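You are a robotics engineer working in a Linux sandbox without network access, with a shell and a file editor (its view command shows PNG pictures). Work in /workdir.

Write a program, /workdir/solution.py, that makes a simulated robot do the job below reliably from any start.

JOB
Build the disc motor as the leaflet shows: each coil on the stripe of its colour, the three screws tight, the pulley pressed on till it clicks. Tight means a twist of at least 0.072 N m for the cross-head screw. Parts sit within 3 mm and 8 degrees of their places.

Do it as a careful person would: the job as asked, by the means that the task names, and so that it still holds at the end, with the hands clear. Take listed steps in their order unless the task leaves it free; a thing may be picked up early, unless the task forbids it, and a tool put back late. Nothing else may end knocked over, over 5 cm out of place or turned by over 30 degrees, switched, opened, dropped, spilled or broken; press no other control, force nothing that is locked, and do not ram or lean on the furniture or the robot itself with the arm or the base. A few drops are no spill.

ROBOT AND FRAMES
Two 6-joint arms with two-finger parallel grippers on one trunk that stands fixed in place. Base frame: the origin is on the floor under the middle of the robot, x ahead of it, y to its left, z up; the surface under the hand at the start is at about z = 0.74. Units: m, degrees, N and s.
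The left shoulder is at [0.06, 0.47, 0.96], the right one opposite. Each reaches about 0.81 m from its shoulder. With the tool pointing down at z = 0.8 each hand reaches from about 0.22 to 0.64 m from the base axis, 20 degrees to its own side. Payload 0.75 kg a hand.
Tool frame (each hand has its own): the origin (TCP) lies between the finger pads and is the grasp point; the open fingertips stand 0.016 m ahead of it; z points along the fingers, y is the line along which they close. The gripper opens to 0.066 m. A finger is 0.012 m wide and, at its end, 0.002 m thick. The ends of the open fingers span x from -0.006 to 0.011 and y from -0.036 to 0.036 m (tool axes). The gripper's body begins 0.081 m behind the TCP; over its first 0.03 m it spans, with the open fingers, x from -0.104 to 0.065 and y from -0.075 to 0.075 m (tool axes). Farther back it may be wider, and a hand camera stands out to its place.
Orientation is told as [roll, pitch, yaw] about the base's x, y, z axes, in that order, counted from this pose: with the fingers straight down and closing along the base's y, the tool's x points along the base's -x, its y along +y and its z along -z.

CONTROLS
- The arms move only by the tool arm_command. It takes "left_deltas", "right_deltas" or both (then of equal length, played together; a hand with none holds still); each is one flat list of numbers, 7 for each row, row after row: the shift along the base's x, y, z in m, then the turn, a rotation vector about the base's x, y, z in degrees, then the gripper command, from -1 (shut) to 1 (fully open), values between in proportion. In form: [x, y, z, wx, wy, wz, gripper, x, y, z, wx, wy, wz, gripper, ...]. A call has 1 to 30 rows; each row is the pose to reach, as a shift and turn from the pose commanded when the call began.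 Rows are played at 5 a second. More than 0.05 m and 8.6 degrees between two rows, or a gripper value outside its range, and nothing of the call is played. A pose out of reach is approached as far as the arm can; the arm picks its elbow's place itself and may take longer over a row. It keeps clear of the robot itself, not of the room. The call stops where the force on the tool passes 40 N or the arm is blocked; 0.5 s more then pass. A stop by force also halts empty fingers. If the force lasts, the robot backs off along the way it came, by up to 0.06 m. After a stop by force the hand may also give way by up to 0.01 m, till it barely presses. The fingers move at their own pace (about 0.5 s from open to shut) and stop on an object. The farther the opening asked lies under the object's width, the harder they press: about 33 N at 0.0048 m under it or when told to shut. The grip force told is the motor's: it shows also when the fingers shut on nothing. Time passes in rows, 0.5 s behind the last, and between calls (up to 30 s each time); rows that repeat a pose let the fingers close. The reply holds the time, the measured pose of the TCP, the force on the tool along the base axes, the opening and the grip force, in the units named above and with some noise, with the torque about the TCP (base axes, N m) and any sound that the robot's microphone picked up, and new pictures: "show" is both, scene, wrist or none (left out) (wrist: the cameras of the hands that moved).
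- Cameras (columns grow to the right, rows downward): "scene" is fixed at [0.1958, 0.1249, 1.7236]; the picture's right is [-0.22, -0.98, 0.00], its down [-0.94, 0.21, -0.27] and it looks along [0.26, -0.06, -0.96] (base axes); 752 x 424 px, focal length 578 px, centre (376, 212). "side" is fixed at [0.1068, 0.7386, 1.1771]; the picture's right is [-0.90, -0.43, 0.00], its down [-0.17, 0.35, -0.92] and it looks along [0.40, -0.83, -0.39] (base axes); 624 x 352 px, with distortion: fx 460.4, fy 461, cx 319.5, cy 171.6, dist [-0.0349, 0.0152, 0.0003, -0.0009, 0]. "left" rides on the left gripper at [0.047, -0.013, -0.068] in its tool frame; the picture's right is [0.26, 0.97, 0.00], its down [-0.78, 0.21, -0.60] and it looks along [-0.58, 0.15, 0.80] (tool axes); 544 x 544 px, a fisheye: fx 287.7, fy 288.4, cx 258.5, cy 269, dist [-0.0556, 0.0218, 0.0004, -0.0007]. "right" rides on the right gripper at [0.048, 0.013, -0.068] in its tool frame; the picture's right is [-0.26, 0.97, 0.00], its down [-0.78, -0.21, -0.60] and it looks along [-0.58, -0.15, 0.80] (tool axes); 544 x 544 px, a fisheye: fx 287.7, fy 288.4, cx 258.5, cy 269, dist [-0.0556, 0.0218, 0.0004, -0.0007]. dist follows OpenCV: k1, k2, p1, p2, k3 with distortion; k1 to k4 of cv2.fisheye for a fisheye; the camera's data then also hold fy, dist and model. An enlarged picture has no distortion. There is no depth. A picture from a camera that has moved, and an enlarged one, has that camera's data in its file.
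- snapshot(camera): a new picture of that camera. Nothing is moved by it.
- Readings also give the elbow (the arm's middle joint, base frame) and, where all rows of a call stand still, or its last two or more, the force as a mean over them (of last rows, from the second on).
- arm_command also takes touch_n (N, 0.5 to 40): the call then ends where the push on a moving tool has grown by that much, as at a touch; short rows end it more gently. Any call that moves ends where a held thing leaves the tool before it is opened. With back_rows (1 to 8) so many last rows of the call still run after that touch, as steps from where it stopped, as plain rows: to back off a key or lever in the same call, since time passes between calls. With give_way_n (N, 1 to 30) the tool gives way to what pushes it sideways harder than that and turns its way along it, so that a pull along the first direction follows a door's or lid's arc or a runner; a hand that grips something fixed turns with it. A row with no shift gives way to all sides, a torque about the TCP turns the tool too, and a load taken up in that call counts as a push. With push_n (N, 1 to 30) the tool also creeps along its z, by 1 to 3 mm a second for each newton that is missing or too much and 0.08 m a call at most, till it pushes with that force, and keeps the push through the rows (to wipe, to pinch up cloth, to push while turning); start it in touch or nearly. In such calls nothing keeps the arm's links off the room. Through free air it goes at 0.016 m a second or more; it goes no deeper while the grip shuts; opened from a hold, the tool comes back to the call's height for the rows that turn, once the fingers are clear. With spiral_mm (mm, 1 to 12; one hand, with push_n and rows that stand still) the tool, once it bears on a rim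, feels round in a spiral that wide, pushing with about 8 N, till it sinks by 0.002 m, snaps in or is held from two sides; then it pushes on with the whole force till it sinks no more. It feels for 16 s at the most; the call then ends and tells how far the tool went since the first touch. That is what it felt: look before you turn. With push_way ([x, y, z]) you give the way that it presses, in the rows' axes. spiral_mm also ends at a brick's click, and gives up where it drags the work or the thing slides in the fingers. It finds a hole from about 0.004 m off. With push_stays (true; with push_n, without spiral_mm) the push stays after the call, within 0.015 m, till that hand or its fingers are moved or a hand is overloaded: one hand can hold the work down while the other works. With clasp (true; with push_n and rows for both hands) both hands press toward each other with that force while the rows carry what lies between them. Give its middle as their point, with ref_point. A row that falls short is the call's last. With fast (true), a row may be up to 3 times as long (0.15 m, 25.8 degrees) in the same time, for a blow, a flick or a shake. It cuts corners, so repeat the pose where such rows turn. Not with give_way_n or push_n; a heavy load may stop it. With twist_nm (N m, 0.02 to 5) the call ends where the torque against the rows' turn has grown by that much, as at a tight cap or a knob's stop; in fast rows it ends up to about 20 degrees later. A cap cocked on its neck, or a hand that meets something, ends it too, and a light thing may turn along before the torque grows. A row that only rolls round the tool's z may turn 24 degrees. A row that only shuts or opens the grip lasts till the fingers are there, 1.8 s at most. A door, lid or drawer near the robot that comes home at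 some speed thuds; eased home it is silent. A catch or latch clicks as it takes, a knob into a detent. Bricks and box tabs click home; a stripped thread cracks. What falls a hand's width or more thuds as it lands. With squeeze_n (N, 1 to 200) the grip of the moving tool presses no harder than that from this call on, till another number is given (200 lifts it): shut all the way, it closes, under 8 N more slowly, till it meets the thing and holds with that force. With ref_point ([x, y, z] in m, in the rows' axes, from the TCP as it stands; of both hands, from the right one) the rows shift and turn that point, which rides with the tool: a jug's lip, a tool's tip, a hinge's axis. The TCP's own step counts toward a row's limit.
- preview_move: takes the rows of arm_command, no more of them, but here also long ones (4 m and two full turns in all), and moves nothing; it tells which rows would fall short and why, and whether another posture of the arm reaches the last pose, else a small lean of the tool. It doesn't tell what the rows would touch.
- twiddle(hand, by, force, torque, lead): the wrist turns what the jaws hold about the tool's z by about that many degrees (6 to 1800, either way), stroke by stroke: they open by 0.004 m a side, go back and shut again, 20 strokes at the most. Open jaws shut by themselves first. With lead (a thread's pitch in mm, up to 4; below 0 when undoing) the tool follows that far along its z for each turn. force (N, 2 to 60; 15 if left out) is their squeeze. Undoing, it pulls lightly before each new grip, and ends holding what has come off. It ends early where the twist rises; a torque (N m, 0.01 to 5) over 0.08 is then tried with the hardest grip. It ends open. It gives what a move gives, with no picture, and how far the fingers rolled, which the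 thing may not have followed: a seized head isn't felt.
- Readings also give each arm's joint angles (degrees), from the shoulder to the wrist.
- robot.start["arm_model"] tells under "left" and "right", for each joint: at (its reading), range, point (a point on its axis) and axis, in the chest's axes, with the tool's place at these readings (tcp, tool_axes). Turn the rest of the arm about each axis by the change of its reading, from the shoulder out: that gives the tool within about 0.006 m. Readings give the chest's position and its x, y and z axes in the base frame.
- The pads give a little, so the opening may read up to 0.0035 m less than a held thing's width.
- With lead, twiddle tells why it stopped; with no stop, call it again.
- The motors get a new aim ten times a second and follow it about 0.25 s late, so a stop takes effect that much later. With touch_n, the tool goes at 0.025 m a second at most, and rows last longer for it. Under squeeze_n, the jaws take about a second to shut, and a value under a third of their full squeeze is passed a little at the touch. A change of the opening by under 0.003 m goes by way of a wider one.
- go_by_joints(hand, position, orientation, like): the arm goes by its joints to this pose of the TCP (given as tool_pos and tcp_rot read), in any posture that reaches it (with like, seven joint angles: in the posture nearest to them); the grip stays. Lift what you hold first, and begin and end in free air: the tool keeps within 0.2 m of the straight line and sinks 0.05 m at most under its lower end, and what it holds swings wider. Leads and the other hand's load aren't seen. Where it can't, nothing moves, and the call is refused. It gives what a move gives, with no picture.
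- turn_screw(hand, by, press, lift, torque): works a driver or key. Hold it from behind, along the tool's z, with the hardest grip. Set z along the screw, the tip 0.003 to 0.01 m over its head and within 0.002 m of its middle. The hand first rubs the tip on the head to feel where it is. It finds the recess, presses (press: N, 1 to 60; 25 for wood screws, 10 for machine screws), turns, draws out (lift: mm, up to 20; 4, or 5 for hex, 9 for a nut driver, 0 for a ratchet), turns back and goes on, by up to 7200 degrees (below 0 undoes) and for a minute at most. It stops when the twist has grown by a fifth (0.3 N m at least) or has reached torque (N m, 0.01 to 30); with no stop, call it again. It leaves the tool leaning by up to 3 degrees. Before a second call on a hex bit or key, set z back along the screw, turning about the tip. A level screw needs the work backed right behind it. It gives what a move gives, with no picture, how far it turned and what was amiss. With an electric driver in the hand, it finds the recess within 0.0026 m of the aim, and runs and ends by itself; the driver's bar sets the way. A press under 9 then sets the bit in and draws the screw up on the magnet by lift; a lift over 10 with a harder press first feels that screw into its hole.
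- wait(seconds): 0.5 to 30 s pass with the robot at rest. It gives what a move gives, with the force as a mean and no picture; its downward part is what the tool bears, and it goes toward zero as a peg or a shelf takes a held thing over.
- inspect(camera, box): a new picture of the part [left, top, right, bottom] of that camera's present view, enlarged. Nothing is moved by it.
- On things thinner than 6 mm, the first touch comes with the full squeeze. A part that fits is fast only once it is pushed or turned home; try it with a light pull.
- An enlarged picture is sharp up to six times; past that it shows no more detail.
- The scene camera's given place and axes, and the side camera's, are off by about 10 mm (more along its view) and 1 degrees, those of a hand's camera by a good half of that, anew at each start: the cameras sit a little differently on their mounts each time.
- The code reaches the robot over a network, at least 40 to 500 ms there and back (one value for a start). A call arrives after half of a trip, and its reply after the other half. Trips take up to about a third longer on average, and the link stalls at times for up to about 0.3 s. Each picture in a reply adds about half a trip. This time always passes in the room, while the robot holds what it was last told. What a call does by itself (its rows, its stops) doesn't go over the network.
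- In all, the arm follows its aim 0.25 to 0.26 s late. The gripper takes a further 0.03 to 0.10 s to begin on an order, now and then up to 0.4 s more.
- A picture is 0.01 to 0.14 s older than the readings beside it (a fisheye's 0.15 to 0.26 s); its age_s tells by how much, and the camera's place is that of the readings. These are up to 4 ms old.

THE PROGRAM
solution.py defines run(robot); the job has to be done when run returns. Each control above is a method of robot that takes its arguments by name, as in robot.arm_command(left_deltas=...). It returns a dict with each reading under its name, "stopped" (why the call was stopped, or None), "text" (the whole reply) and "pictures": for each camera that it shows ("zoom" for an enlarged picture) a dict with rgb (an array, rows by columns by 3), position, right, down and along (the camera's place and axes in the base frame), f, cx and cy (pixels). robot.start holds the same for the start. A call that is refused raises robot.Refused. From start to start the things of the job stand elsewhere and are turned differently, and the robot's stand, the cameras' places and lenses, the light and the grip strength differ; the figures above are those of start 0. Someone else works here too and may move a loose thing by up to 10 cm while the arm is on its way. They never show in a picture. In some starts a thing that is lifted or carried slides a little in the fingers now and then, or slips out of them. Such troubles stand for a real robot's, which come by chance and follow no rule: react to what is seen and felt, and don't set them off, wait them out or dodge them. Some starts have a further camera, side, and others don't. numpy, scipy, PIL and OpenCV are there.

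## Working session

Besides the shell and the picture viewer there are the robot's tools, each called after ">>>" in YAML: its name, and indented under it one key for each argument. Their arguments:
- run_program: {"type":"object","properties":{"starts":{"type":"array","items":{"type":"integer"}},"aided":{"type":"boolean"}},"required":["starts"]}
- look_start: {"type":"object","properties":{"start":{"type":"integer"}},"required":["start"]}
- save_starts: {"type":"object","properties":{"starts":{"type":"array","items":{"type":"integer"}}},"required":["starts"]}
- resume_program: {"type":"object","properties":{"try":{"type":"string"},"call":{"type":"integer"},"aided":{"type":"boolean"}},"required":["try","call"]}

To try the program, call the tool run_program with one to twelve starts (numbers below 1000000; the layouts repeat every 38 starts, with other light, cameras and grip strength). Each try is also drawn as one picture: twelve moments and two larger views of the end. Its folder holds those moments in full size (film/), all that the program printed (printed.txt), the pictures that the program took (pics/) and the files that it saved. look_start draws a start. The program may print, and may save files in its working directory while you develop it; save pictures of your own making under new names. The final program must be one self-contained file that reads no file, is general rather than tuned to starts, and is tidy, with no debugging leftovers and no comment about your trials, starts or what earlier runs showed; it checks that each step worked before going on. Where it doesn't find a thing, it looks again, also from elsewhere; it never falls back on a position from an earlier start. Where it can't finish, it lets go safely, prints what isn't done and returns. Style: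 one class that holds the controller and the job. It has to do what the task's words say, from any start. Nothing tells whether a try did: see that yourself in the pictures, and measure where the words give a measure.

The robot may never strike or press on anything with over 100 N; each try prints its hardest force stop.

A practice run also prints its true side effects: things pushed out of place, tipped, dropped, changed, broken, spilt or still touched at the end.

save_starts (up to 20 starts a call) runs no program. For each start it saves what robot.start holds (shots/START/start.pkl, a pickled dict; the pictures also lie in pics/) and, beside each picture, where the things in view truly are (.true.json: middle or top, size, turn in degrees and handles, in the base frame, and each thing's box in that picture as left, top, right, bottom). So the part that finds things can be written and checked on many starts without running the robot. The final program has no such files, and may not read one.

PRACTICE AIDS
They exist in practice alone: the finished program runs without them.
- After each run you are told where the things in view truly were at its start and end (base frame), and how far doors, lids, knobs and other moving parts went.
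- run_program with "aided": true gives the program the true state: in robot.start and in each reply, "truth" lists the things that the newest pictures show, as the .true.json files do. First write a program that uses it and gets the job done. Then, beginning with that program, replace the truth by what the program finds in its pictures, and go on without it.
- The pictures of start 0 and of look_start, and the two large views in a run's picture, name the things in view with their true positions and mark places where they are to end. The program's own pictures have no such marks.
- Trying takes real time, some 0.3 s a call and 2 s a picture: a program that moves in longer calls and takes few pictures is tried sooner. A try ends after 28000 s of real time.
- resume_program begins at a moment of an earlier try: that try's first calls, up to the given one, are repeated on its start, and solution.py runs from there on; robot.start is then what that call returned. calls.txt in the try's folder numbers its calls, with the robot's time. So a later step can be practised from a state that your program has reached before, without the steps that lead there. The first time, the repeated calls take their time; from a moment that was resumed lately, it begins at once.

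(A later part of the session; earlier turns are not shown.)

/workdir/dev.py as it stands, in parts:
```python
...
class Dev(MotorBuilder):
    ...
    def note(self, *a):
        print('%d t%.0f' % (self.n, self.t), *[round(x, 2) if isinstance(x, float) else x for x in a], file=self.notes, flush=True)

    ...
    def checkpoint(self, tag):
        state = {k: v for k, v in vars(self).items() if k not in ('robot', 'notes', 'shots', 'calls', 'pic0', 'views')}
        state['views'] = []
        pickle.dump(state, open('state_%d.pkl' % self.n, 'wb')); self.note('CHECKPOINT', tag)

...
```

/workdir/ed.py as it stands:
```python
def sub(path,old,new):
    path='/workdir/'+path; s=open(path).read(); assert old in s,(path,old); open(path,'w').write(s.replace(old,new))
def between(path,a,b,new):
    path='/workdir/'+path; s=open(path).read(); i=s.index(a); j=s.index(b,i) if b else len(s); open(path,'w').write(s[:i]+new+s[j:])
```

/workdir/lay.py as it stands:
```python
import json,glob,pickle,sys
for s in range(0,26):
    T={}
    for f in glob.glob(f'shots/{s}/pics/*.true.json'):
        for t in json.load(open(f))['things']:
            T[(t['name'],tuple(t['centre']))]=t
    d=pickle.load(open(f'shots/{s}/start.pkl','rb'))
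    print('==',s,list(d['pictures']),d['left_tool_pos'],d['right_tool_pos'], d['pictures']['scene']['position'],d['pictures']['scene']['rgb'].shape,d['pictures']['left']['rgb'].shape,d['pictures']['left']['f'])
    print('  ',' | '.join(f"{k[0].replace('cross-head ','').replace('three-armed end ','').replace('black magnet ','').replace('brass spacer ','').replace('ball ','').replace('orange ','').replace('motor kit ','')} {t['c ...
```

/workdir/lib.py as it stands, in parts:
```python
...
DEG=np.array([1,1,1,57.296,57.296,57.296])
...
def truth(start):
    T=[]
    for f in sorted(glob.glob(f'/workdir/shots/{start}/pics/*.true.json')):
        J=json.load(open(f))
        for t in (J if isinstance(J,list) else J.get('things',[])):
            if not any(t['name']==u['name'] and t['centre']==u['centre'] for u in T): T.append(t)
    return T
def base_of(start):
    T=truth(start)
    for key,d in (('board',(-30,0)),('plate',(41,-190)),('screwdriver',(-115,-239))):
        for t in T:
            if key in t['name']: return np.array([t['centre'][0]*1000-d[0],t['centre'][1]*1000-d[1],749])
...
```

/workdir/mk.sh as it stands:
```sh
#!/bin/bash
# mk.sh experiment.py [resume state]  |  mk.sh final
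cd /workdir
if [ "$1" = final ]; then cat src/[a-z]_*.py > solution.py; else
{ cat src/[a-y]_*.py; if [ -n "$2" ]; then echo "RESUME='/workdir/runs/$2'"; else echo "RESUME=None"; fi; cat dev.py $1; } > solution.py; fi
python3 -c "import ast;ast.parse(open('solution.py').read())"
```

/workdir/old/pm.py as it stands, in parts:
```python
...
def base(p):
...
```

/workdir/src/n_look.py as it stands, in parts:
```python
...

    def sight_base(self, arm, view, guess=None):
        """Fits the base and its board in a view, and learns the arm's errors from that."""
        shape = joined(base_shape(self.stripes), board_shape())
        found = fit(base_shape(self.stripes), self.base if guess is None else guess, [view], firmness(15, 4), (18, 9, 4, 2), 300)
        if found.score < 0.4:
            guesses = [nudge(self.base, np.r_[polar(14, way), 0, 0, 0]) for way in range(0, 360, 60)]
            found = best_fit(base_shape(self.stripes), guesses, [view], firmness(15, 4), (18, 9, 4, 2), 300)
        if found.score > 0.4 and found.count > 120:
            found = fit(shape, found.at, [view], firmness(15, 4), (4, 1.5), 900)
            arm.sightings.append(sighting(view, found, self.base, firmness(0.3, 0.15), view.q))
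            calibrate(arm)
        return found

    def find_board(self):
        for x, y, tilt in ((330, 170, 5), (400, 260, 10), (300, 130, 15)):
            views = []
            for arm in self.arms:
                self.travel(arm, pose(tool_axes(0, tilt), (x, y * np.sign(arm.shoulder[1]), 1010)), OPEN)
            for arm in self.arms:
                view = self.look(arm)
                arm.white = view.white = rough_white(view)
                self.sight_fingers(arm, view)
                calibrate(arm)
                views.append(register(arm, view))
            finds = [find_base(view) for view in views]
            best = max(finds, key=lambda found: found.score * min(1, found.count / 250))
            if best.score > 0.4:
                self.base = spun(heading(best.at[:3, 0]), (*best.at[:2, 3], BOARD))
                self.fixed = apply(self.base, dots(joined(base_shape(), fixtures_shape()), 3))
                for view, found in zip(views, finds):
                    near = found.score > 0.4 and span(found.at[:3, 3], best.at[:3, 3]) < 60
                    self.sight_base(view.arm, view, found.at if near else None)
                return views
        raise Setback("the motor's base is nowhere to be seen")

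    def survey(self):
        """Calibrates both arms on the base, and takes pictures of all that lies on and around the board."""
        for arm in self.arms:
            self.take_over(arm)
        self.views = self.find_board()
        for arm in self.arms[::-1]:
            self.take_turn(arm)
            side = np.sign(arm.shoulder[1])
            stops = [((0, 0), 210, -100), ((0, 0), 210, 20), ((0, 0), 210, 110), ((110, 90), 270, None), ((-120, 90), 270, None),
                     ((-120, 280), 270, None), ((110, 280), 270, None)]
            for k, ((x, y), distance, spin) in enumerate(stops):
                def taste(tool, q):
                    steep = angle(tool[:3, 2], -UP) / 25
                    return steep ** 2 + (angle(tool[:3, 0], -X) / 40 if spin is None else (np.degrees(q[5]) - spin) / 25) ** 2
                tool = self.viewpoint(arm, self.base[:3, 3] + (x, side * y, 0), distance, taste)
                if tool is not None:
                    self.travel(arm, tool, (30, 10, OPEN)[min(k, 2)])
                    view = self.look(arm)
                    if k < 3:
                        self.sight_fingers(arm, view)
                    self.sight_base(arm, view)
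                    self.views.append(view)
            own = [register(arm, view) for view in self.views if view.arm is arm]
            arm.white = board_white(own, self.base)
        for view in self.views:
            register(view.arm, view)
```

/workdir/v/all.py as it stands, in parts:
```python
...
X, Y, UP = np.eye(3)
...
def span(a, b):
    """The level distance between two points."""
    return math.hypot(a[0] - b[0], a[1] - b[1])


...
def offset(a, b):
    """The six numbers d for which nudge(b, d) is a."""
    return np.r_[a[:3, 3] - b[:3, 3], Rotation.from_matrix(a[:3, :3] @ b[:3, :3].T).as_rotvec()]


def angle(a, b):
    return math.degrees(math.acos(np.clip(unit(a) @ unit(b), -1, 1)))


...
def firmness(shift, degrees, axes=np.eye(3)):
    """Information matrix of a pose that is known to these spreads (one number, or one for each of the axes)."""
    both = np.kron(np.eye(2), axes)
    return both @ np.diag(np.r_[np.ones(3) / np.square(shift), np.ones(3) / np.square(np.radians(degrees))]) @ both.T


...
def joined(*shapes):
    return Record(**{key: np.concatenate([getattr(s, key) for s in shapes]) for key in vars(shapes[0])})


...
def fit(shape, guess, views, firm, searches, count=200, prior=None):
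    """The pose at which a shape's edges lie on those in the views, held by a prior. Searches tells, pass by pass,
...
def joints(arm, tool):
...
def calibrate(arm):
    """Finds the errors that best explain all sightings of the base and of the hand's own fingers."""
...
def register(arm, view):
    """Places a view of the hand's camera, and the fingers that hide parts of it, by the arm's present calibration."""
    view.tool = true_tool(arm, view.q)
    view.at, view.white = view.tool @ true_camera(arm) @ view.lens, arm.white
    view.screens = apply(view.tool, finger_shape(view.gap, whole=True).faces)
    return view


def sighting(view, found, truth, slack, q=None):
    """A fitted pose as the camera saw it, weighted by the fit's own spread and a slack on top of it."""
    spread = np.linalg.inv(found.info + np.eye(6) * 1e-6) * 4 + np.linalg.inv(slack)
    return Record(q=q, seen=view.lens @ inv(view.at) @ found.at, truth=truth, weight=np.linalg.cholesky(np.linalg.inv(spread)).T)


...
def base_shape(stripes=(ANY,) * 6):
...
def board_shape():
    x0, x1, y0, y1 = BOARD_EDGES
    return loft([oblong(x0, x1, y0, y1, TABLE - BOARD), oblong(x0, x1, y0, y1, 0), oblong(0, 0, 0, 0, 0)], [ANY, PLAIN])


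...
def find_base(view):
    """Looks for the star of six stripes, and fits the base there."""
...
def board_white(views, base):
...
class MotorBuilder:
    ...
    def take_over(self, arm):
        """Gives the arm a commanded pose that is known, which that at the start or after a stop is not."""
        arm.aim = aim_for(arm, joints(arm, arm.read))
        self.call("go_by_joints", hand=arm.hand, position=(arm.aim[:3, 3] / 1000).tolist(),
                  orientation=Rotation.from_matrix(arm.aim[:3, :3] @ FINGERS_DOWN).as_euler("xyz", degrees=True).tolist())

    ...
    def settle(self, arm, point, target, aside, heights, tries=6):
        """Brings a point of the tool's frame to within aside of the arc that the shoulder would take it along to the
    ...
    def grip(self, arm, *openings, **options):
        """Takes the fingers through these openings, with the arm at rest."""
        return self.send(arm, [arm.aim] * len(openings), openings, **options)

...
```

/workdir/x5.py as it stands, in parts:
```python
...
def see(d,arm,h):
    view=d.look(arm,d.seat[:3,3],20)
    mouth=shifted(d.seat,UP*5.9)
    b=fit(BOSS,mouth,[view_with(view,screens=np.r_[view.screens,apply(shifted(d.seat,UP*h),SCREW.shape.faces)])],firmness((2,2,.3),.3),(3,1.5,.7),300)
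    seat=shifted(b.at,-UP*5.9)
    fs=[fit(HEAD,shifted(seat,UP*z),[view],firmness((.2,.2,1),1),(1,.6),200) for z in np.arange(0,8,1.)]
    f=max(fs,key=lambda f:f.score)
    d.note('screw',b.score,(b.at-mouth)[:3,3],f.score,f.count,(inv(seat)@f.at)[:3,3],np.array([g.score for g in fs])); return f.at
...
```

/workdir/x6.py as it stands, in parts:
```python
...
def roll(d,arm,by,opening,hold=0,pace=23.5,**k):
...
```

View /workdir/v/a.png

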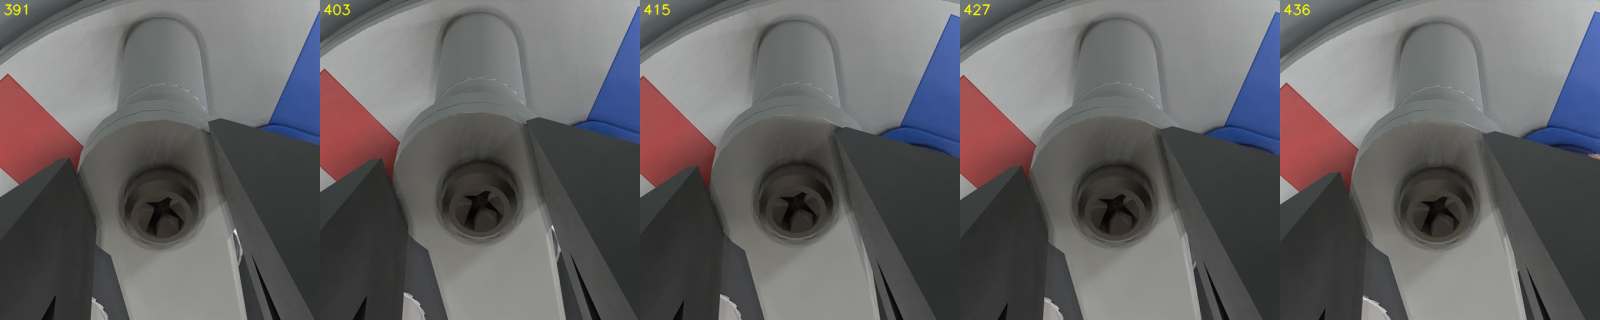

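```bash
cd /workdir && cat > x9.py <<'E'
exec(open('/workdir/x6.py').read().split('def experiment')[0])
def experiment(d):
    arm=d.arms[0]
    print([t for t in d.robot.start.get('truth',[]) if 'screw' in t['name']])
    for tw in (.04,.07,.1,.14,.18,.24,.32):
        d.note('TWIST',tw)
        roll(d,arm,40,17,pace=8,twist_nm=tw)
        roll(d,arm,-20-np.degrees(joints(arm,arm.aim)[5]),17)
        d.settle(arm,d.point,d.head+UP*.8,1.2,(-1.5,.6),2)
        d.grip(arm,0,squeeze_n=200)
        roll(d,arm,40,0,pace=8,twist_nm=tw)
        d.grip(arm,17)
        roll(d,arm,-20-np.degrees(joints(arm,arm.aim)[5]),17)
    see(d,arm,0)
    print([t for t in d.reply.get('truth',[]) if 'screw' in t['name']])
    d.checkpoint('tight')
E
./mk.sh x9.py 025_start0/state_436.pkl
```

```text
(no output)
```

>>> resume_program:
  try: "025_start0"
  call: 436
  aided: true

```text
start 0: the program crashed; ended at 529 s after 0 calls; force stops 0; side effects: none; picture: runs/026_start0/film.png
truly, at the start (base frame, m): red coil middle [0.55, 0.313, 0.749], turned 163.0 degrees; yellow coil middle [0.492, 0.144, 0.758], turned -88.0 degrees; blue coil middle [0.392, -0.222, 0.758], turned -176.0 degrees; red coil middle [0.6, 0.035, 0.755], turned -7.0 degrees; yellow coil middle [0.599, -0.107, 0.755], turned 131.0 degrees; blue coil middle [0.311, 0.073, 0.758], turned 60.0 degrees; ball bearing middle [0.415, 0.045, 0.761], turned -90.0 degrees; ball bearing middle [0.355, 0.045, 0.761], turned -90.0 degrees; black magnet rotor middle [0.376, 0.202, 0.791], turned 127.0 degrees; brass spacer sleeve middle [0.506, 0.229, 0.749], turned -176.0 degrees; three-armed end plate middle [0.521, -0.26, 0.768], turned -90.0 degrees; cross-head screw middle [0.416, -0.325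, 0.759], turned 27.0 degrees; cross-head screw middle [0.32, -0.211, 0.759], turned 21.0 degrees; cross-head screw middle [0.292, -0.244, 0.75], turned 2.0 degrees; orange pulley middle [0.507, 0.046, 0.757], turned -35.0 degrees; motor kit board middle [0.45, -0.07, 0.766], turned -90.0 degrees
truly, at the end (base frame, m): red coil middle [0.55, 0.313, 0.749], turned 163.0 degrees; yellow coil middle [0.492, 0.144, 0.758], turned -88.0 degrees; blue coil middle [0.447, -0.09, 0.77], turned -60.0 degrees; red coil middle [0.601, 0.034, 0.754], turned -4.0 degrees; yellow coil middle [0.6, -0.107, 0.755], turned 132.0 degrees; blue coil middle [0.513, -0.052, 0.77], turned -60.0 degrees; ball bearing middle [0.355, 0.045, 0.761], turned -90.0 degrees; black magnet rotor middle [0.48, -0.07, 0.798], turned -120.0 degrees; brass spacer sleeve middle [0.506, 0.229, 0.749], turned -176.0 degrees; three-armed end plate middle [0.496, -0.071, 0.814], turned -90.0 degrees; cross-head screw middle [0.448, -0.126, 0.809], turned -71.0 degrees; cross-head screw middle [0.292, -0.244, 0.75], turned 2.0 degrees; orange pulley middle [0.507, 0.046, 0.757], turned -35.0 degrees; motor base middle [0.47, -0.071, 0.78], turned -90.0 degrees; motor kit board middle [0.45, -0.07, 0.766], turned -90.0 degrees; stubby screwdriver middle [0.365, -0.309, 0.797], turned -84.0 degrees
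Traceback (most recent call last):
  File "solution.py", line 1285, in <module>
    exec(open('/workdir/x6.py').read().split('def experiment')[0])
    ~~~~^^^^^^^^^^^^^^^^^^^^^^^^^^^^^^^^^^^^^^^^^^^^^^^^^^^^^^^^^^
  File "<string>", line 1
    exec(open('/workdir/x5.py').read().split('
                                             ^
SyntaxError: unterminated string literal (detected at line 1)
```

```bash
cd /workdir && python3 - <<'E'
a=open('x5.py').read().split('def experiment')[0]
b=open('x6.py').read().split('\n',1)[1].split('def experiment')[0]
open('xh.py','w').write(a+b)
s=open('x9.py').read().split('\n',1)[1]; open('x9.py','w').write(s)
E
sed -i 's/cat dev.py \$1/cat dev.py xh.py $1/' mk.sh; ./mk.sh x9.py 025_start0/state_436.pkl
```

```text
(no output)
```

>>> resume_program:
  try: "025_start0"
  call: 436
  aided: true

```text
start 0: the program ran to its end; ended at 601 s after 55 calls; force stops 0; side effects: none; picture: runs/027_start0/film.png
truly, at the start (base frame, m): red coil middle [0.55, 0.313, 0.749], turned 163.0 degrees; yellow coil middle [0.492, 0.144, 0.758], turned -88.0 degrees; blue coil middle [0.392, -0.222, 0.758], turned -176.0 degrees; red coil middle [0.6, 0.035, 0.755], turned -7.0 degrees; yellow coil middle [0.599, -0.107, 0.755], turned 131.0 degrees; blue coil middle [0.311, 0.073, 0.758], turned 60.0 degrees; ball bearing middle [0.415, 0.045, 0.761], turned -90.0 degrees; ball bearing middle [0.355, 0.045, 0.761], turned -90.0 degrees; black magnet rotor middle [0.376, 0.202, 0.791], turned 127.0 degrees; brass spacer sleeve middle [0.506, 0.229, 0.749], turned -176.0 degrees; three-armed end plate middle [0.521, -0.26, 0.768], turned -90.0 degrees; cross-head screw middle [0.416, -0.325, 0.759], turned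 27.0 degrees; cross-head screw middle [0.32, -0.211, 0.759], turned 21.0 degrees; cross-head screw middle [0.292, -0.244, 0.75], turned 2.0 degrees; orange pulley middle [0.507, 0.046, 0.757], turned -35.0 degrees; motor kit board middle [0.45, -0.07, 0.766], turned -90.0 degrees
truly, at the end (base frame, m): red coil middle [0.55, 0.313, 0.749], turned 163.0 degrees; yellow coil middle [0.492, 0.144, 0.758], turned -88.0 degrees; blue coil middle [0.447, -0.089, 0.77], turned -60.0 degrees; red coil middle [0.602, 0.034, 0.754], turned -3.0 degrees; yellow coil middle [0.6, -0.107, 0.755], turned 132.0 degrees; blue coil middle [0.514, -0.051, 0.77], turned -61.0 degrees; ball bearing middle [0.355, 0.045, 0.761], turned -90.0 degrees; black magnet rotor middle [0.48, -0.07, 0.798], turned -120.0 degrees; brass spacer sleeve middle [0.506, 0.229, 0.749], turned -176.0 degrees; three-armed end plate middle [0.497, -0.071, 0.814], turned -90.0 degrees; cross-head screw middle [0.448, -0.126, 0.809], turned -77.0 degrees; cross-head screw middle [0.292, -0.244, 0.75], turned 2.0 degrees; orange pulley middle [0.507, 0.046, 0.757], turned -35.0 degrees; motor base middle [0.471, -0.07, 0.78], turned -90.0 degrees; motor kit board middle [0.45, -0.07, 0.766], turned -90.0 degrees; stubby screwdriver middle [0.365, -0.309, 0.797], turned -84.0 degrees
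[{'name': 'cross-head screw', 'centre': [0.448, -0.126, 0.809], 'size': [0.009, 0.009, 0.02], 'yaw': -71.0, 'tilt': 0, 'foot_top_z': [0.799, 0.819]}, {'name': 'cross-head screw', 'centre': [0.292, -0.244, 0.75], 'size': [0.009, 0.009, 0.02], 'yaw': 2.0, 'tilt': 0, 'foot_top_z': [0.74, 0.76]}, {'name': 'stubby screwdriver', 'centre': [0.365, -0.309, 0.797], 'size': [0.095, 0.036, 0.033], 'yaw': -84.0, 'tilt': 83, 'foot_top_z': [0.748, 0.847], 'handles': [[0.365, -0.305, 0.823]]}]
[{'name': 'cross-head screw', 'centre': [0.448, -0.126, 0.809], 'size': [0.009, 0.009, 0.02], 'yaw': -77.0, 'tilt': 0, 'foot_top_z': [0.799, 0.819]}, {'name': 'cross-head screw', 'centre': [0.292, -0.244, 0.75], 'size': [0.009, 0.009, 0.02], 'yaw': 2.0, 'tilt': 0, 'foot_top_z': [0.74, 0.76]}, {'name': 'stubby screwdriver', 'centre': [0.365, -0.309, 0.797], 'size': [0.095, 0.036, 0.033], 'yaw': -84.0, 'tilt': 83, 'foot_top_z': [0.748, 0.847], 'handles': [[0.365, -0.305, 0.823]]}]
real 172 cpu 0
```

```bash
cd /workdir && cat runs/027_start0/notes.txt | grep -E "TWIST|roll 40|STOP"| cut -c1-170
```

```text
436 t529 TWIST 0.04
437 t531 roll 40 q6 19.98 gap 17.7 F 0.2 tq 0.01 lag [0.14 0.1  0.02] [1.74 1.95 2.8 ] [ 2.   2.1 -0.2] []
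441 t537 roll 40 q6 19.44 gap 7.8 F 33.2 tq -0.12 lag [0.13 0.05 0.85] [0.23 0.43 1.43] [7.6 7.8 0.5] []
443 t539 TWIST 0.07
444 t541 roll 40 q6 19.49 gap 16.9 F 0.2 tq -0.07 lag [-0.08  0.17  0.51] [-0.59  1.    1.61] [-1.5 -1.4  0.7] []
448 t545 STOP/SOUND arm_command stopped in row 3 (right hand): the torque grew by the amount asked; the commanded pose is now the measured one []
448 t545 roll 40 q6 -14.8 gap 7.9 F 32.9 tq 0.14 lag [ 0.01 -0.04 35.32] [0.02 1.07 1.22] [-2.  -2.6  0.3] []
451 t548 TWIST 0.1
452 t550 roll 40 q6 19.88 gap 17.0 F 0.0 tq 0.02 lag [-0.18 -0.01  0.12] [0.38 2.84 3.18] [-5.9 -4.3 -0.5] []
457 t557 roll 40 q6 19.97 gap 7.6 F 32.8 tq -0.05 lag [ 0.21 -0.01  0.34] [0.14 0.53 1.23] [-2.9 -1.9 -0.8] []
459 t559 TWIST 0.14
460 t561 roll 40 q6 19.49 gap 16.6 F 0.0 tq -0.04 lag [0.03 0.08 0.51] [1.5  0.18 1.5 ] [-1.  -0.7 -1.5] []
464 t567 roll 40 q6 19.63 gap 7.7 F 33.1 tq -0.07 lag [0.14 0.25 0.44] [-0.56  0.19  1.41] [-5.6 -5.   1.1] []
466 t569 TWIST 0.18
467 t571 roll 40 q6 19.58 gap 16.6 F 0.0 tq 0.02 lag [-0.1   0.05  0.42] [-0.52  0.73  2.1 ] [-3.3 -2.4  0. ] []
472 t577 roll 40 q6 19.95 gap 7.4 F 33.2 tq -0.12 lag [-0.02 -0.14  0.59] [-0.28  0.44  2.74] [-9.  -6.1  0.1] []
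474 t580 TWIST 0.24
475 t581 roll 40 q6 19.88 gap 17.4 F 0.1 tq 0.01 lag [-0.02 -0.11  0.12] [-0.47  0.75  2.44] [-3.5 -3.3 -1.1] []
480 t588 roll 40 q6 18.74 gap 7.6 F 33.1 tq -0.13 lag [-0.15  0.03  1.49] [-0.42  0.23  1.46] [7.3 6.5 0.9] []
482 t590 TWIST 0.32
483 t592 roll 40 q6 19.86 gap 16.9 F 0.1 tq 0.04 lag [-0.03 -0.11  0.14] [-0.01 -0.21  2.27] [-4.  -2.9 -2. ] []
488 t599 roll 40 q6 19.01 gap 7.9 F 33.3 tq -0.15 lag [-0.15 -0.07  1.32] [-0.32  0.48  1.58] [1.5 2.6 0.3] []
```

```bash
cd /workdir && python3 - <<'E'
exec(open('ed.py').read())
between('src/n_look.py','    def sight_base','    def find_board','''    def sight_base(self, arm, view, guess=None):
        """Fits the base and its board in a view, and learns the arm's errors from that."""
        shape, firm = base_shape(self.stripes), firmness(15, 4)
        found = fit(shape, self.base if guess is None else guess, [view], firm, (18, 9, 4, 2), 300)
        if found.score < 0.55 and span(view.at[:3, 3], self.base[:3, 3]) < 260:
            other = find_base(view)
            near = span(other.at[:3, 3], self.base[:3, 3]) < 60 and angle(other.at[:3, 0], self.base[:3, 0]) < 15
            found = other if near and other.score > found.score else found
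        arm.sightings = [s for s in arm.sightings if s.q is not view.q]
        self.note('base', arm.hand, found.score, found.count, offset(found.at, self.base) * DEG)
        if found.score > 0.45 and found.count > 120:
            found = fit(joined(shape, board_shape()), found.at, [view], firm, (4, 1.5), 900)
            arm.sightings.append(sighting(view, found, self.base, firmness(0.3, 0.15), view.q))
        calibrate(arm)

''')
sub('src/n_look.py','''            own = [register(arm, view) for view in self.views if view.arm is arm]
            arm.white = board_white(own, self.base)
''','''            own = [register(arm, view) for view in self.views if view.arm is arm]
            arm.white = board_white(own, self.base)
            for view in own:
                self.sight_base(arm, register(arm, view))
''')
sub('src/n_look.py','''        for arm in self.arms:
            self.take_over(arm)
''','''        for arm in self.arms:
            self.take_over(arm)
''')
E
cat > x1.py <<'E'
def experiment(d):
    d.survey()
    for a in d.arms: d.note(a.hand, a.errors*np.r_[[57.3]*6,DEG,DEG], a.white)
    d.checkpoint('survey')
E
./mk.sh x1.py; python3 lay.py 2>/dev/null | head -0; python3 - <<'E'
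exec(open('/workdir/lib.py').read())
for s in range(26):
    T=truth(s); b=base_of(s)
    print(s,b[:2].round(),len(T),[(t['name'].split()[-1][:4],t['tilt']) for t in T if t['tilt']>50 and 'driver' not in t['name']or ('rotor' in t['name'] and t['tilt']>3)], 'far',[(np.array(t['centre'][:2])*1000-b[:2]).round().tolist() for t in T if t['centre'][0]*1000-b[0]>135 or abs(t['centre'][1]*1000-b[1])>320])
E
```

```text
0 [480. -70.] 16 [('slee', 90)] far [[70.0, 383.0]]
1 [ 480. -170.] 16 [('coil', 90)] far [[49.0, 377.0]]
2 [ 480. -170.] 16 [] far [[-37.0, 379.0], [140.0, 237.0]]
3 [ 480. -120.] 16 [] far []
4 [480. -70.] 16 [] far []
5 [ 530. -120.] 16 [] far []
6 [ 480. -170.] 16 [] far [[-56.0, 338.0]]
7 [ 480. -170.] 16 [] far []
8 [480. -70.] 16 [('coil', 90)] far [[118.0, 324.0], [173.0, 253.0]]
9 [480.  30.] 16 [] far [[172.0, 263.0]]
10 [ 480. -170.] 16 [] far [[30.0, 333.0]]
11 [480. -70.] 16 [('slee', 90)] far [[146.0, 285.0]]
12 [480. -70.] 16 [] far [[113.0, 347.0]]
13 [480. -70.] 16 [('roto', 20)] far []
14 [480. -70.] 16 [] far [[242.0, 241.0]]
15 [480. -70.] 16 [] far [[11.0, 356.0]]
16 [ 430. -170.] 16 [('coil', 90)] far [[73.0, 336.0], [0.0, 339.0]]
17 [480. -70.] 16 [] far [[200.0, 239.0], [109.0, 337.0], [10.0, 324.0]]
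18 [480. -70.] 16 [('coil', 90)] far [[180.0, 316.0]]
19 [ 480. -120.] 16 [('coil', 90), ('slee', 90)] far []
20 [480. -70.] 16 [('coil', 90)] far [[87.0, 324.0]]
21 [ 480. -120.] 16 [('coil', 90)] far [[137.0, -80.0], [45.0, 346.0]]
22 [ 480. -220.] 16 [('scre', 81)] far []
23 [ 480. -170.] 16 [('coil', 90)] far [[179.0, 296.0]]
24 [ 480. -170.] 16 [] far [[83.0, 335.0]]
25 [480. -70.] 16 [('slee', 90)] far []
```

>>> run_program:
  starts: [1,5,8,9,13,14,16,19,21,22]

```text
start 1: the program ran to its end; ended at 77 s after 36 calls; force stops 0; side effects: none; picture: runs/028_start1/film.png
truly, at the start (base frame, m): red coil middle [0.598, -0.107, 0.755], turned -47.0 degrees; yellow coil middle [0.529, 0.207, 0.749], turned -85.0 degrees; blue coil middle [0.6, 0.012, 0.755], turned 17.0 degrees; red coil middle [0.513, 0.103, 0.758], turned -94.0 degrees; yellow coil middle [0.614, 0.093, 0.753], turned 93.0 degrees; blue coil middle [0.358, 0.001, 0.758], turned -94.0 degrees; ball bearing middle [0.415, -0.055, 0.761], turned -90.0 degrees; ball bearing middle [0.355, -0.055, 0.761], turned -90.0 degrees; black magnet rotor middle [0.421, 0.1, 0.791], turned -180.0 degrees; brass spacer sleeve middle [0.428, -0.303, 0.755], turned 77.0 degrees; three-armed end plate middle [0.521, -0.36, 0.768], turned -90.0 degrees; cross-head screw middle [0.316, -0.308, 0.759], turned 175.0 degrees; cross-head screw middle [0.397, -0.02, 0.759], turned -72.0 degrees; orange pulley middle [0.292, -0.031, 0.748], turned -89.0 degrees; stubby screwdriver middle [0.365, -0.409, 0.797], turned -84.0 degrees; motor base middle [0.471, -0.17, 0.78], turned -90.0 degrees
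truly, at the end (base frame, m): red coil middle [0.598, -0.107, 0.755], turned -47.0 degrees; yellow coil middle [0.529, 0.207, 0.749], turned -85.0 degrees; blue coil middle [0.6, 0.012, 0.755], turned 17.0 degrees; red coil middle [0.513, 0.103, 0.758], turned -94.0 degrees; yellow coil middle [0.614, 0.093, 0.753], turned 93.0 degrees; blue coil middle [0.358, 0.001, 0.758], turned -94.0 degrees; ball bearing middle [0.415, -0.055, 0.761], turned -90.0 degrees; ball bearing middle [0.355, -0.055, 0.761], turned -90.0 degrees; black magnet rotor middle [0.421, 0.1, 0.791], turned -180.0 degrees; brass spacer sleeve middle [0.428, -0.303, 0.755], turned 77.0 degrees; three-armed end plate middle [0.521, -0.36, 0.768], turned -90.0 degrees; cross-head screw middle [0.575, -0.214, 0.759], turned 25.0 degrees; cross-head screw middle [0.316, -0.308, 0.759], turned 175.0 degrees; cross-head screw middle [0.397, -0.02, 0.759], turned -72.0 degrees; orange pulley middle [0.292, -0.031, 0.748], turned -89.0 degrees; stubby screwdriver middle [0.365, -0.409, 0.797], turned -84.0 degrees
real 228 cpu 7

start 5: the program ran to its end; ended at 73 s after 36 calls; force stops 0; side effects: none; picture: runs/028_start5/film.png
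truly, at the start (base frame, m): red coil middle [0.558, 0.163, 0.758], turned -104.0 degrees; yellow coil middle [0.652, -0.135, 0.754], turned -104.0 degrees; blue coil middle [0.44, -0.236, 0.758], turned 81.0 degrees; red coil middle [0.648, 0.168, 0.755], turned 74.0 degrees; yellow coil middle [0.649, -0.078, 0.755], turned -57.0 degrees; blue coil middle [0.39, 0.084, 0.758], turned 138.0 degrees; ball bearing middle [0.465, -0.005, 0.761], turned -90.0 degrees; ball bearing middle [0.405, -0.005, 0.761], turned -90.0 degrees; black magnet rotor middle [0.437, 0.186, 0.782], turned -105.0 degrees; brass spacer sleeve middle [0.536, 0.046, 0.755], turned 97.0 degrees; three-armed end plate middle [0.571, -0.31, 0.768], turned -90.0 degrees; cross-head screw middle [0.462, -0.272, 0.759], turned 157.0 degrees; cross-head screw middle [0.341, -0.296, 0.75], turned -14.0 degrees; cross-head screw middle [0.468, -0.305, 0.759], turned -147.0 degrees; orange pulley middle [0.351, -0.072, 0.754], turned -175.0 degrees; stubby screwdriver middle [0.415, -0.359, 0.797], turned -84.0 degrees
truly, at the end (base frame, m): red coil middle [0.558, 0.163, 0.758], turned -104.0 degrees; yellow coil middle [0.652, -0.135, 0.754], turned -104.0 degrees; blue coil middle [0.44, -0.236, 0.758], turned 81.0 degrees; red coil middle [0.648, 0.168, 0.755], turned 74.0 degrees; yellow coil middle [0.649, -0.078, 0.755], turned -57.0 degrees; blue coil middle [0.39, 0.084, 0.758], turned 138.0 degrees; ball bearing middle [0.465, -0.005, 0.761], turned -90.0 degrees; ball bearing middle [0.405, -0.005, 0.761], turned -90.0 degrees; black magnet rotor middle [0.437, 0.186, 0.782], turned -105.0 degrees; brass spacer sleeve middle [0.536, 0.046, 0.755], turned 97.0 degrees; three-armed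 end plate middle [0.571, -0.31, 0.768], turned -90.0 degrees; cross-head screw middle [0.341, -0.296, 0.75], turned -14.0 degrees; cross-head screw middle [0.468, -0.305, 0.759], turned -147.0 degrees; orange pulley middle [0.351, -0.072, 0.754], turned -175.0 degrees; stubby screwdriver middle [0.415, -0.359, 0.797], turned -84.0 degrees; motor leaflet middle [0.791, -0.193, 0.873], turned -87.0 degrees
real 214 cpu 7

start 8: the program ran to its end; ended at 74 s after 36 calls; force stops 0; side effects: none; picture: runs/028_start8/film.png
truly, at the start (base frame, m): red coil middle [0.615, -0.121, 0.753], turned -92.0 degrees; yellow coil middle [0.599, 0.056, 0.755], turned -8.0 degrees; blue coil middle [0.43, -0.233, 0.758], turned 49.0 degrees; red coil middle [0.598, 0.254, 0.749], turned 10.0 degrees; yellow coil middle [0.653, 0.183, 0.749], turned -7.0 degrees; blue coil middle [0.529, 0.159, 0.758], turned -35.0 degrees; ball bearing middle [0.415, 0.045, 0.761], turned -90.0 degrees; ball bearing middle [0.355, 0.045, 0.761], turned -90.0 degrees; black magnet rotor middle [0.406, 0.24, 0.782], turned -116.0 degrees; brass spacer sleeve middle [0.58, 0.196, 0.755], turned 3.0 degrees; three-armed end plate middle [0.521, -0.26, 0.768], turned -90.0 degrees; cross-head screw middle [0.507, -0.166, 0.759], turned -90.0 degrees; cross-head screw middle [0.349, -0.04, 0.759], turned 117.0 degrees; cross-head screw middle [0.511, -0.35, 0.759], turned -149.0 degrees; orange pulley middle [0.301, 0.059, 0.754], turned -42.0 degrees; stubby screwdriver middle [0.365, -0.309, 0.797], turned -84.0 degrees
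truly, at the end (base frame, m): red coil middle [0.615, -0.121, 0.753], turned -92.0 degrees; yellow coil middle [0.599, 0.056, 0.755], turned -8.0 degrees; blue coil middle [0.43, -0.233, 0.758], turned 49.0 degrees; red coil middle [0.598, 0.254, 0.749], turned 10.0 degrees; yellow coil middle [0.653, 0.183, 0.749], turned -7.0 degrees; blue coil middle [0.529, 0.159, 0.758], turned -35.0 degrees; ball bearing middle [0.415, 0.045, 0.761], turned -90.0 degrees; ball bearing middle [0.355, 0.045, 0.761], turned -90.0 degrees; black magnet rotor middle [0.406, 0.24, 0.782], turned -116.0 degrees; brass spacer sleeve middle [0.58, 0.196, 0.755], turned 3.0 degrees; three-armed end plate middle [0.521, -0.26, 0.768], turned -90.0 degrees; cross-head screw middle [0.507, -0.166, 0.759], turned -90.0 degrees; cross-head screw middle [0.349, -0.04, 0.759], turned 117.0 degrees; cross-head screw middle [0.511, -0.35, 0.759], turned -149.0 degrees; orange pulley middle [0.301, 0.059, 0.754], turned -42.0 degrees; stubby screwdriver middle [0.365, -0.309, 0.797], turned -84.0 degrees
real 201 cpu 7

start 9: the program ran to its end; ended at 80 s after 36 calls; force stops 0; side effects: none; picture: runs/028_start9/film.png
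truly, at the start (base frame, m): red coil middle [0.531, 0.204, 0.758], turned 58.0 degrees; yellow coil middle [0.559, 0.151, 0.758], turned -51.0 degrees; blue coil middle [0.652, 0.293, 0.749], turned 95.0 degrees; red coil middle [0.3, 0.146, 0.754], turned 99.0 degrees; yellow coil middle [0.563, 0.295, 0.758], turned 107.0 degrees; blue coil middle [0.301, 0.048, 0.755], turned 0.0 degrees; ball bearing middle [0.415, 0.145, 0.761], turned -90.0 degrees; ball bearing middle [0.355, 0.145, 0.761], turned -90.0 degrees; black magnet rotor middle [0.378, 0.267, 0.791], turned -46.0 degrees; brass spacer sleeve middle [0.325, -0.155, 0.755], turned 174.0 degrees; three-armed end plate middle [0.521, -0.16, 0.768], turned -90.0 degrees; cross-head screw middle [0.438, -0.211, 0.759], turned 103.0 degrees; cross-head screw middle [0.311, 0.001, 0.759], turned -62.0 degrees; cross-head screw middle [0.446, -0.25, 0.759], turned 52.0 degrees; orange pulley middle [0.425, -0.1, 0.757], turned -13.0 degrees; stubby screwdriver middle [0.365, -0.208, 0.797], turned -84.0 degrees
truly, at the end (base frame, m): red coil middle [0.531, 0.204, 0.758], turned 58.0 degrees; yellow coil middle [0.559, 0.151, 0.758], turned -51.0 degrees; blue coil middle [0.652, 0.293, 0.749], turned 95.0 degrees; red coil middle [0.3, 0.146, 0.754], turned 99.0 degrees; yellow coil middle [0.563, 0.295, 0.758], turned 107.0 degrees; blue coil middle [0.301, 0.048, 0.755], turned 0.0 degrees; ball bearing middle [0.415, 0.145, 0.761], turned -90.0 degrees; ball bearing middle [0.355, 0.145, 0.761], turned -90.0 degrees; black magnet rotor middle [0.378, 0.267, 0.791], turned -46.0 degrees; brass spacer sleeve middle [0.325, -0.155, 0.755], turned 174.0 degrees; three-armed end plate middle [0.521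, -0.16, 0.768], turned -90.0 degrees; cross-head screw middle [0.438, -0.211, 0.759], turned 103.0 degrees; cross-head screw middle [0.311, 0.001, 0.759], turned -62.0 degrees; cross-head screw middle [0.446, -0.25, 0.759], turned 52.0 degrees; orange pulley middle [0.425, -0.1, 0.757], turned -13.0 degrees; stubby screwdriver middle [0.365, -0.208, 0.797], turned -84.0 degrees
real 160 cpu 7

start 13: the program ran to its end; ended at 70 s after 36 calls; force stops 0; side effects: none; picture: runs/028_start13/film.png
truly, at the start (base frame, m): red coil middle [0.552, 0.146, 0.758], turned -9.0 degrees; yellow coil middle [0.445, 0.234, 0.749], turned 179.0 degrees; blue coil middle [0.335, -0.135, 0.758], turned -28.0 degrees; red coil middle [0.298, 0.119, 0.754], turned 83.0 degrees; yellow coil middle [0.577, 0.211, 0.758], turned 142.0 degrees; blue coil middle [0.417, 0.105, 0.758], turned 117.0 degrees; ball bearing middle [0.415, 0.045, 0.761], turned -90.0 degrees; ball bearing middle [0.355, 0.045, 0.761], turned -90.0 degrees; black magnet rotor middle [0.358, 0.217, 0.78], turned 93.0 degrees; brass spacer sleeve middle [0.545, 0.104, 0.755], turned -12.0 degrees; three-armed end plate middle [0.521, -0.26, 0.768], turned -90.0 degrees; cross-head screw middle [0.294, -0.03, 0.75], turned 120.0 degrees; cross-head screw middle [0.417, -0.249, 0.759], turned -16.0 degrees; cross-head screw middle [0.319, -0.199, 0.759], turned -18.0 degrees; orange pulley middle [0.334, -0.251, 0.757], turned -164.0 degrees; stubby screwdriver middle [0.365, -0.309, 0.797], turned -83.0 degrees
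truly, at the end (base frame, m): red coil middle [0.552, 0.146, 0.758], turned -9.0 degrees; yellow coil middle [0.445, 0.234, 0.749], turned 179.0 degrees; blue coil middle [0.335, -0.135, 0.758], turned -28.0 degrees; red coil middle [0.298, 0.119, 0.754], turned 83.0 degrees; yellow coil middle [0.577, 0.211, 0.758], turned 142.0 degrees; blue coil middle [0.417, 0.105, 0.758], turned 117.0 degrees; ball bearing middle [0.415, 0.045, 0.761], turned -90.0 degrees; ball bearing middle [0.355, 0.045, 0.761], turned -90.0 degrees; black magnet rotor middle [0.358, 0.217, 0.78], turned 93.0 degrees; brass spacer sleeve middle [0.545, 0.104, 0.755], turned -12.0 degrees; three-armed end plate middle [0.521, -0.26, 0.768], turned -90.0 degrees; cross-head screw middle [0.294, -0.03, 0.75], turned 120.0 degrees; cross-head screw middle [0.417, -0.249, 0.759], turned -16.0 degrees; cross-head screw middle [0.319, -0.199, 0.759], turned -18.0 degrees; orange pulley middle [0.334, -0.251, 0.757], turned -164.0 degrees; stubby screwdriver middle [0.365, -0.309, 0.797], turned -83.0 degrees
real 198 cpu 7

start 14: the program ran to its end; ended at 74 s after 36 calls; force stops 0; side effects: none; picture: runs/028_start14/film.png
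truly, at the start (base frame, m): red coil middle [0.572, 0.112, 0.758], turned -143.0 degrees; yellow coil middle [0.588, -0.063, 0.758], turned -56.0 degrees; blue coil middle [0.427, -0.226, 0.758], turned 156.0 degrees; red coil middle [0.38, 0.249, 0.749], turned -72.0 degrees; yellow coil middle [0.722, 0.171, 0.749], turned -174.0 degrees; blue coil middle [0.503, 0.194, 0.758], turned 159.0 degrees; ball bearing middle [0.415, 0.045, 0.761], turned -90.0 degrees; ball bearing middle [0.355, 0.045, 0.761], turned -90.0 degrees; black magnet rotor middle [0.39, 0.145, 0.798], turned -90.0 degrees; brass spacer sleeve middle [0.292, -0.154, 0.746], turned -19.0 degrees; three-armed end plate middle [0.521, -0.26, 0.768], turned -90.0 degrees; cross-head screw middle [0.612, 0.094, 0.75], turned -117.0 degrees; cross-head screw middle [0.292, -0.249, 0.75], turned -115.0 degrees; cross-head screw middle [0.291, 0.0, 0.75], turned 176.0 degrees; orange pulley middle [0.3, -0.063, 0.753], turned -140.0 degrees; stubby screwdriver middle [0.365, -0.309, 0.797], turned -84.0 degrees
truly, at the end (base frame, m): red coil middle [0.572, 0.112, 0.758], turned -143.0 degrees; yellow coil middle [0.588, -0.063, 0.758], turned -56.0 degrees; blue coil middle [0.427, -0.226, 0.758], turned 156.0 degrees; red coil middle [0.38, 0.249, 0.749], turned -72.0 degrees; yellow coil middle [0.722, 0.171, 0.749], turned -174.0 degrees; blue coil middle [0.503, 0.194, 0.758], turned 159.0 degrees; ball bearing middle [0.415, 0.045, 0.761], turned -90.0 degrees; ball bearing middle [0.355, 0.045, 0.761], turned -90.0 degrees; black magnet rotor middle [0.39, 0.145, 0.798], turned -90.0 degrees; brass spacer sleeve middle [0.292, -0.154, 0.746], turned -19.0 degrees; three-armed end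 plate middle [0.521, -0.26, 0.768], turned -90.0 degrees; cross-head screw middle [0.612, 0.094, 0.75], turned -117.0 degrees; cross-head screw middle [0.292, -0.249, 0.75], turned -115.0 degrees; cross-head screw middle [0.291, 0.0, 0.75], turned 176.0 degrees; orange pulley middle [0.3, -0.063, 0.753], turned -140.0 degrees; stubby screwdriver middle [0.365, -0.309, 0.797], turned -84.0 degrees
real 206 cpu 7

start 16: the program ran to its end; ended at 73 s after 37 calls; force stops 0; side effects: none; picture: runs/028_start16/film.png
truly, at the start (base frame, m): red coil middle [0.503, 0.166, 0.749], turned -25.0 degrees; yellow coil middle [0.448, -0.05, 0.758], turned 79.0 degrees; blue coil middle [0.286, -0.192, 0.758], turned -40.0 degrees; red coil middle [0.539, 0.061, 0.758], turned 3.0 degrees; yellow coil middle [0.43, 0.169, 0.749], turned 51.0 degrees; blue coil middle [0.561, -0.019, 0.753], turned 168.0 degrees; ball bearing middle [0.365, -0.055, 0.761], turned -90.0 degrees; ball bearing middle [0.305, -0.055, 0.761], turned -90.0 degrees; black magnet rotor middle [0.315, 0.088, 0.791], turned -159.0 degrees; brass spacer sleeve middle [0.404, -0.435, 0.755], turned 99.0 degrees; three-armed end plate middle [0.471, -0.36, 0.768], turned -90.0 degrees; cross-head screw middle [0.535, -0.181, 0.759], turned -74.0 degrees; cross-head screw middle [0.362, 0.001, 0.759], turned 4.0 degrees; orange pulley middle [0.348, -0.354, 0.757], turned -179.0 degrees; motor base middle [0.421, -0.17, 0.78], turned -90.0 degrees; motor kit board middle [0.4, -0.17, 0.766], turned -90.0 degrees
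truly, at the end (base frame, m): red coil middle [0.503, 0.166, 0.749], turned -25.0 degrees; yellow coil middle [0.448, -0.05, 0.758], turned 79.0 degrees; blue coil middle [0.286, -0.192, 0.758], turned -40.0 degrees; red coil middle [0.539, 0.061, 0.758], turned 3.0 degrees; yellow coil middle [0.43, 0.169, 0.749], turned 51.0 degrees; blue coil middle [0.561, -0.019, 0.753], turned 168.0 degrees; ball bearing middle [0.365, -0.055, 0.761], turned -90.0 degrees; ball bearing middle [0.305, -0.055, 0.761], turned -90.0 degrees; black magnet rotor middle [0.315, 0.088, 0.791], turned -159.0 degrees; brass spacer sleeve middle [0.404, -0.435, 0.755], turned 99.0 degrees; three-armed end plate middle [0.471, -0.36, 0.768], turned -90.0 degrees; cross-head screw middle [0.535, -0.181, 0.759], turned -74.0 degrees; cross-head screw middle [0.362, 0.001, 0.759], turned 4.0 degrees; cross-head screw middle [0.526, -0.275, 0.759], turned -106.0 degrees; orange pulley middle [0.348, -0.354, 0.757], turned -179.0 degrees; stubby screwdriver middle [0.315, -0.409, 0.797], turned -84.0 degrees
real 218 cpu 8

start 19: the program ran to its end; ended at 74 s after 36 calls; force stops 0; side effects: none; picture: runs/028_start19/film.png
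truly, at the start (base frame, m): red coil middle [0.479, 0.038, 0.758], turned 29.0 degrees; yellow coil middle [0.568, 0.091, 0.758], turned 88.0 degrees; blue coil middle [0.302, -0.233, 0.755], turned -6.0 degrees; red coil middle [0.347, 0.075, 0.758], turned -13.0 degrees; yellow coil middle [0.583, 0.192, 0.753], turned 6.0 degrees; blue coil middle [0.506, 0.124, 0.758], turned 104.0 degrees; ball bearing middle [0.415, -0.005, 0.761], turned -90.0 degrees; ball bearing middle [0.355, -0.005, 0.761], turned -90.0 degrees; black magnet rotor middle [0.424, 0.157, 0.791], turned 93.0 degrees; brass spacer sleeve middle [0.297, -0.043, 0.749], turned 90.0 degrees; three-armed end plate middle [0.521, -0.31, 0.768], turned -90.0 degrees; cross-head screw middle [0.378, -0.271, 0.759], turned 159.0 degrees; cross-head screw middle [0.505, -0.396, 0.759], turned -180.0 degrees; cross-head screw middle [0.433, -0.285, 0.759], turned 153.0 degrees; orange pulley middle [0.312, -0.105, 0.757], turned -146.0 degrees; stubby screwdriver middle [0.365, -0.358, 0.797], turned -83.0 degrees
truly, at the end (base frame, m): red coil middle [0.479, 0.038, 0.758], turned 29.0 degrees; yellow coil middle [0.568, 0.091, 0.758], turned 88.0 degrees; blue coil middle [0.302, -0.233, 0.755], turned -6.0 degrees; red coil middle [0.347, 0.075, 0.758], turned -13.0 degrees; yellow coil middle [0.583, 0.192, 0.753], turned 6.0 degrees; blue coil middle [0.506, 0.124, 0.758], turned 104.0 degrees; ball bearing middle [0.415, -0.005, 0.761], turned -90.0 degrees; ball bearing middle [0.355, -0.005, 0.761], turned -90.0 degrees; black magnet rotor middle [0.424, 0.157, 0.791], turned 93.0 degrees; brass spacer sleeve middle [0.297, -0.043, 0.749], turned 90.0 degrees; three-armed end plate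 middle [0.521, -0.31, 0.768], turned -90.0 degrees; cross-head screw middle [0.505, -0.396, 0.759], turned -180.0 degrees; cross-head screw middle [0.433, -0.285, 0.759], turned 153.0 degrees; orange pulley middle [0.312, -0.105, 0.757], turned -146.0 degrees; stubby screwdriver middle [0.365, -0.358, 0.797], turned -83.0 degrees; motor base middle [0.471, -0.12, 0.78], turned -90.0 degrees
real 222 cpu 7

start 21: the program ran to its end; ended at 80 s after 37 calls; force stops 0; side effects: none; picture: runs/028_start21/film.png
truly, at the start (base frame, m): red coil middle [0.586, 0.077, 0.758], turned 69.0 degrees; yellow coil middle [0.479, 0.091, 0.758], turned -159.0 degrees; blue coil middle [0.502, -0.016, 0.758], turned -79.0 degrees; red coil middle [0.312, 0.05, 0.758], turned -20.0 degrees; yellow coil middle [0.617, -0.2, 0.753], turned -133.0 degrees; blue coil middle [0.525, 0.226, 0.749], turned 178.0 degrees; ball bearing middle [0.415, -0.005, 0.761], turned -90.0 degrees; ball bearing middle [0.355, -0.005, 0.761], turned -90.0 degrees; black magnet rotor middle [0.344, 0.164, 0.791], turned -124.0 degrees; brass spacer sleeve middle [0.278, -0.006, 0.746], turned -34.0 degrees; three-armed end plate middle [0.521, -0.31, 0.768], turned -90.0 degrees; cross-head screw middle [0.576, -0.214, 0.759], turned 158.0 degrees; cross-head screw middle [0.406, -0.34, 0.759], turned -32.0 degrees; cross-head screw middle [0.34, -0.288, 0.759], turned 87.0 degrees; orange pulley middle [0.596, -0.084, 0.755], turned -132.0 degrees; stubby screwdriver middle [0.365, -0.359, 0.797], turned -83.0 degrees
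truly, at the end (base frame, m): red coil middle [0.586, 0.077, 0.758], turned 69.0 degrees; yellow coil middle [0.479, 0.091, 0.758], turned -159.0 degrees; blue coil middle [0.502, -0.016, 0.758], turned -79.0 degrees; red coil middle [0.312, 0.05, 0.758], turned -20.0 degrees; yellow coil middle [0.617, -0.2, 0.753], turned -133.0 degrees; blue coil middle [0.525, 0.226, 0.749], turned 178.0 degrees; ball bearing middle [0.415, -0.005, 0.761], turned -90.0 degrees; ball bearing middle [0.355, -0.005, 0.761], turned -90.0 degrees; black magnet rotor middle [0.344, 0.164, 0.791], turned -124.0 degrees; brass spacer sleeve middle [0.278, -0.006, 0.746], turned -34.0 degrees; three-armed end plate middle [0.521, -0.31, 0.768], turned -90.0 degrees; cross-head screw middle [0.576, -0.214, 0.759], turned 158.0 degrees; cross-head screw middle [0.406, -0.34, 0.759], turned -32.0 degrees; orange pulley middle [0.596, -0.084, 0.755], turned -132.0 degrees; stubby screwdriver middle [0.365, -0.359, 0.797], turned -83.0 degrees; motor base middle [0.471, -0.12, 0.78], turned -90.0 degrees
real 170 cpu 7

start 22: the program ran to its end; ended at 93 s after 37 calls; force stops 0; side effects: none; picture: runs/028_start22/film.png
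truly, at the start (base frame, m): red coil middle [0.292, 0.079, 0.749], turned -150.0 degrees; yellow coil middle [0.553, 0.098, 0.749], turned -164.0 degrees; blue coil middle [0.599, -0.195, 0.756], turned 167.0 degrees; red coil middle [0.323, -0.234, 0.758], turned -42.0 degrees; yellow coil middle [0.604, 0.069, 0.749], turned 3.0 degrees; blue coil middle [0.409, 0.09, 0.749], turned -30.0 degrees; ball bearing middle [0.415, -0.105, 0.761], turned -90.0 degrees; ball bearing middle [0.355, -0.105, 0.761], turned -90.0 degrees; black magnet rotor middle [0.39, -0.005, 0.798], turned -90.0 degrees; brass spacer sleeve middle [0.44, -0.436, 0.755], turned -53.0 degrees; three-armed end plate middle [0.521, -0.41, 0.768], turned -90.0 degrees; cross-head screw middle [0.428, -0.484, 0.759], turned 53.0 degrees; cross-head screw middle [0.481, -0.127, 0.759], turned 75.0 degrees; cross-head screw middle [0.299, -0.324, 0.743], turned 92.0 degrees; orange pulley middle [0.331, -0.392, 0.757], turned -90.0 degrees; stubby screwdriver middle [0.365, -0.459, 0.797], turned -84.0 degrees
truly, at the end (base frame, m): red coil middle [0.292, 0.079, 0.749], turned -150.0 degrees; yellow coil middle [0.553, 0.098, 0.749], turned -164.0 degrees; blue coil middle [0.599, -0.195, 0.756], turned 167.0 degrees; red coil middle [0.323, -0.234, 0.758], turned -42.0 degrees; yellow coil middle [0.604, 0.069, 0.749], turned 3.0 degrees; blue coil middle [0.409, 0.09, 0.749], turned -30.0 degrees; ball bearing middle [0.415, -0.105, 0.761], turned -90.0 degrees; ball bearing middle [0.355, -0.105, 0.761], turned -90.0 degrees; black magnet rotor middle [0.39, -0.005, 0.798], turned -90.0 degrees; brass spacer sleeve middle [0.44, -0.436, 0.755], turned -53.0 degrees; three-armed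 end plate middle [0.521, -0.41, 0.768], turned -90.0 degrees; cross-head screw middle [0.428, -0.484, 0.759], turned 53.0 degrees; cross-head screw middle [0.481, -0.127, 0.759], turned 75.0 degrees; orange pulley middle [0.331, -0.392, 0.757], turned -90.0 degrees; stubby screwdriver middle [0.365, -0.459, 0.797], turned -84.0 degrees; motor base middle [0.471, -0.22, 0.78], turned -90.0 degrees
real 216 cpu 8
```

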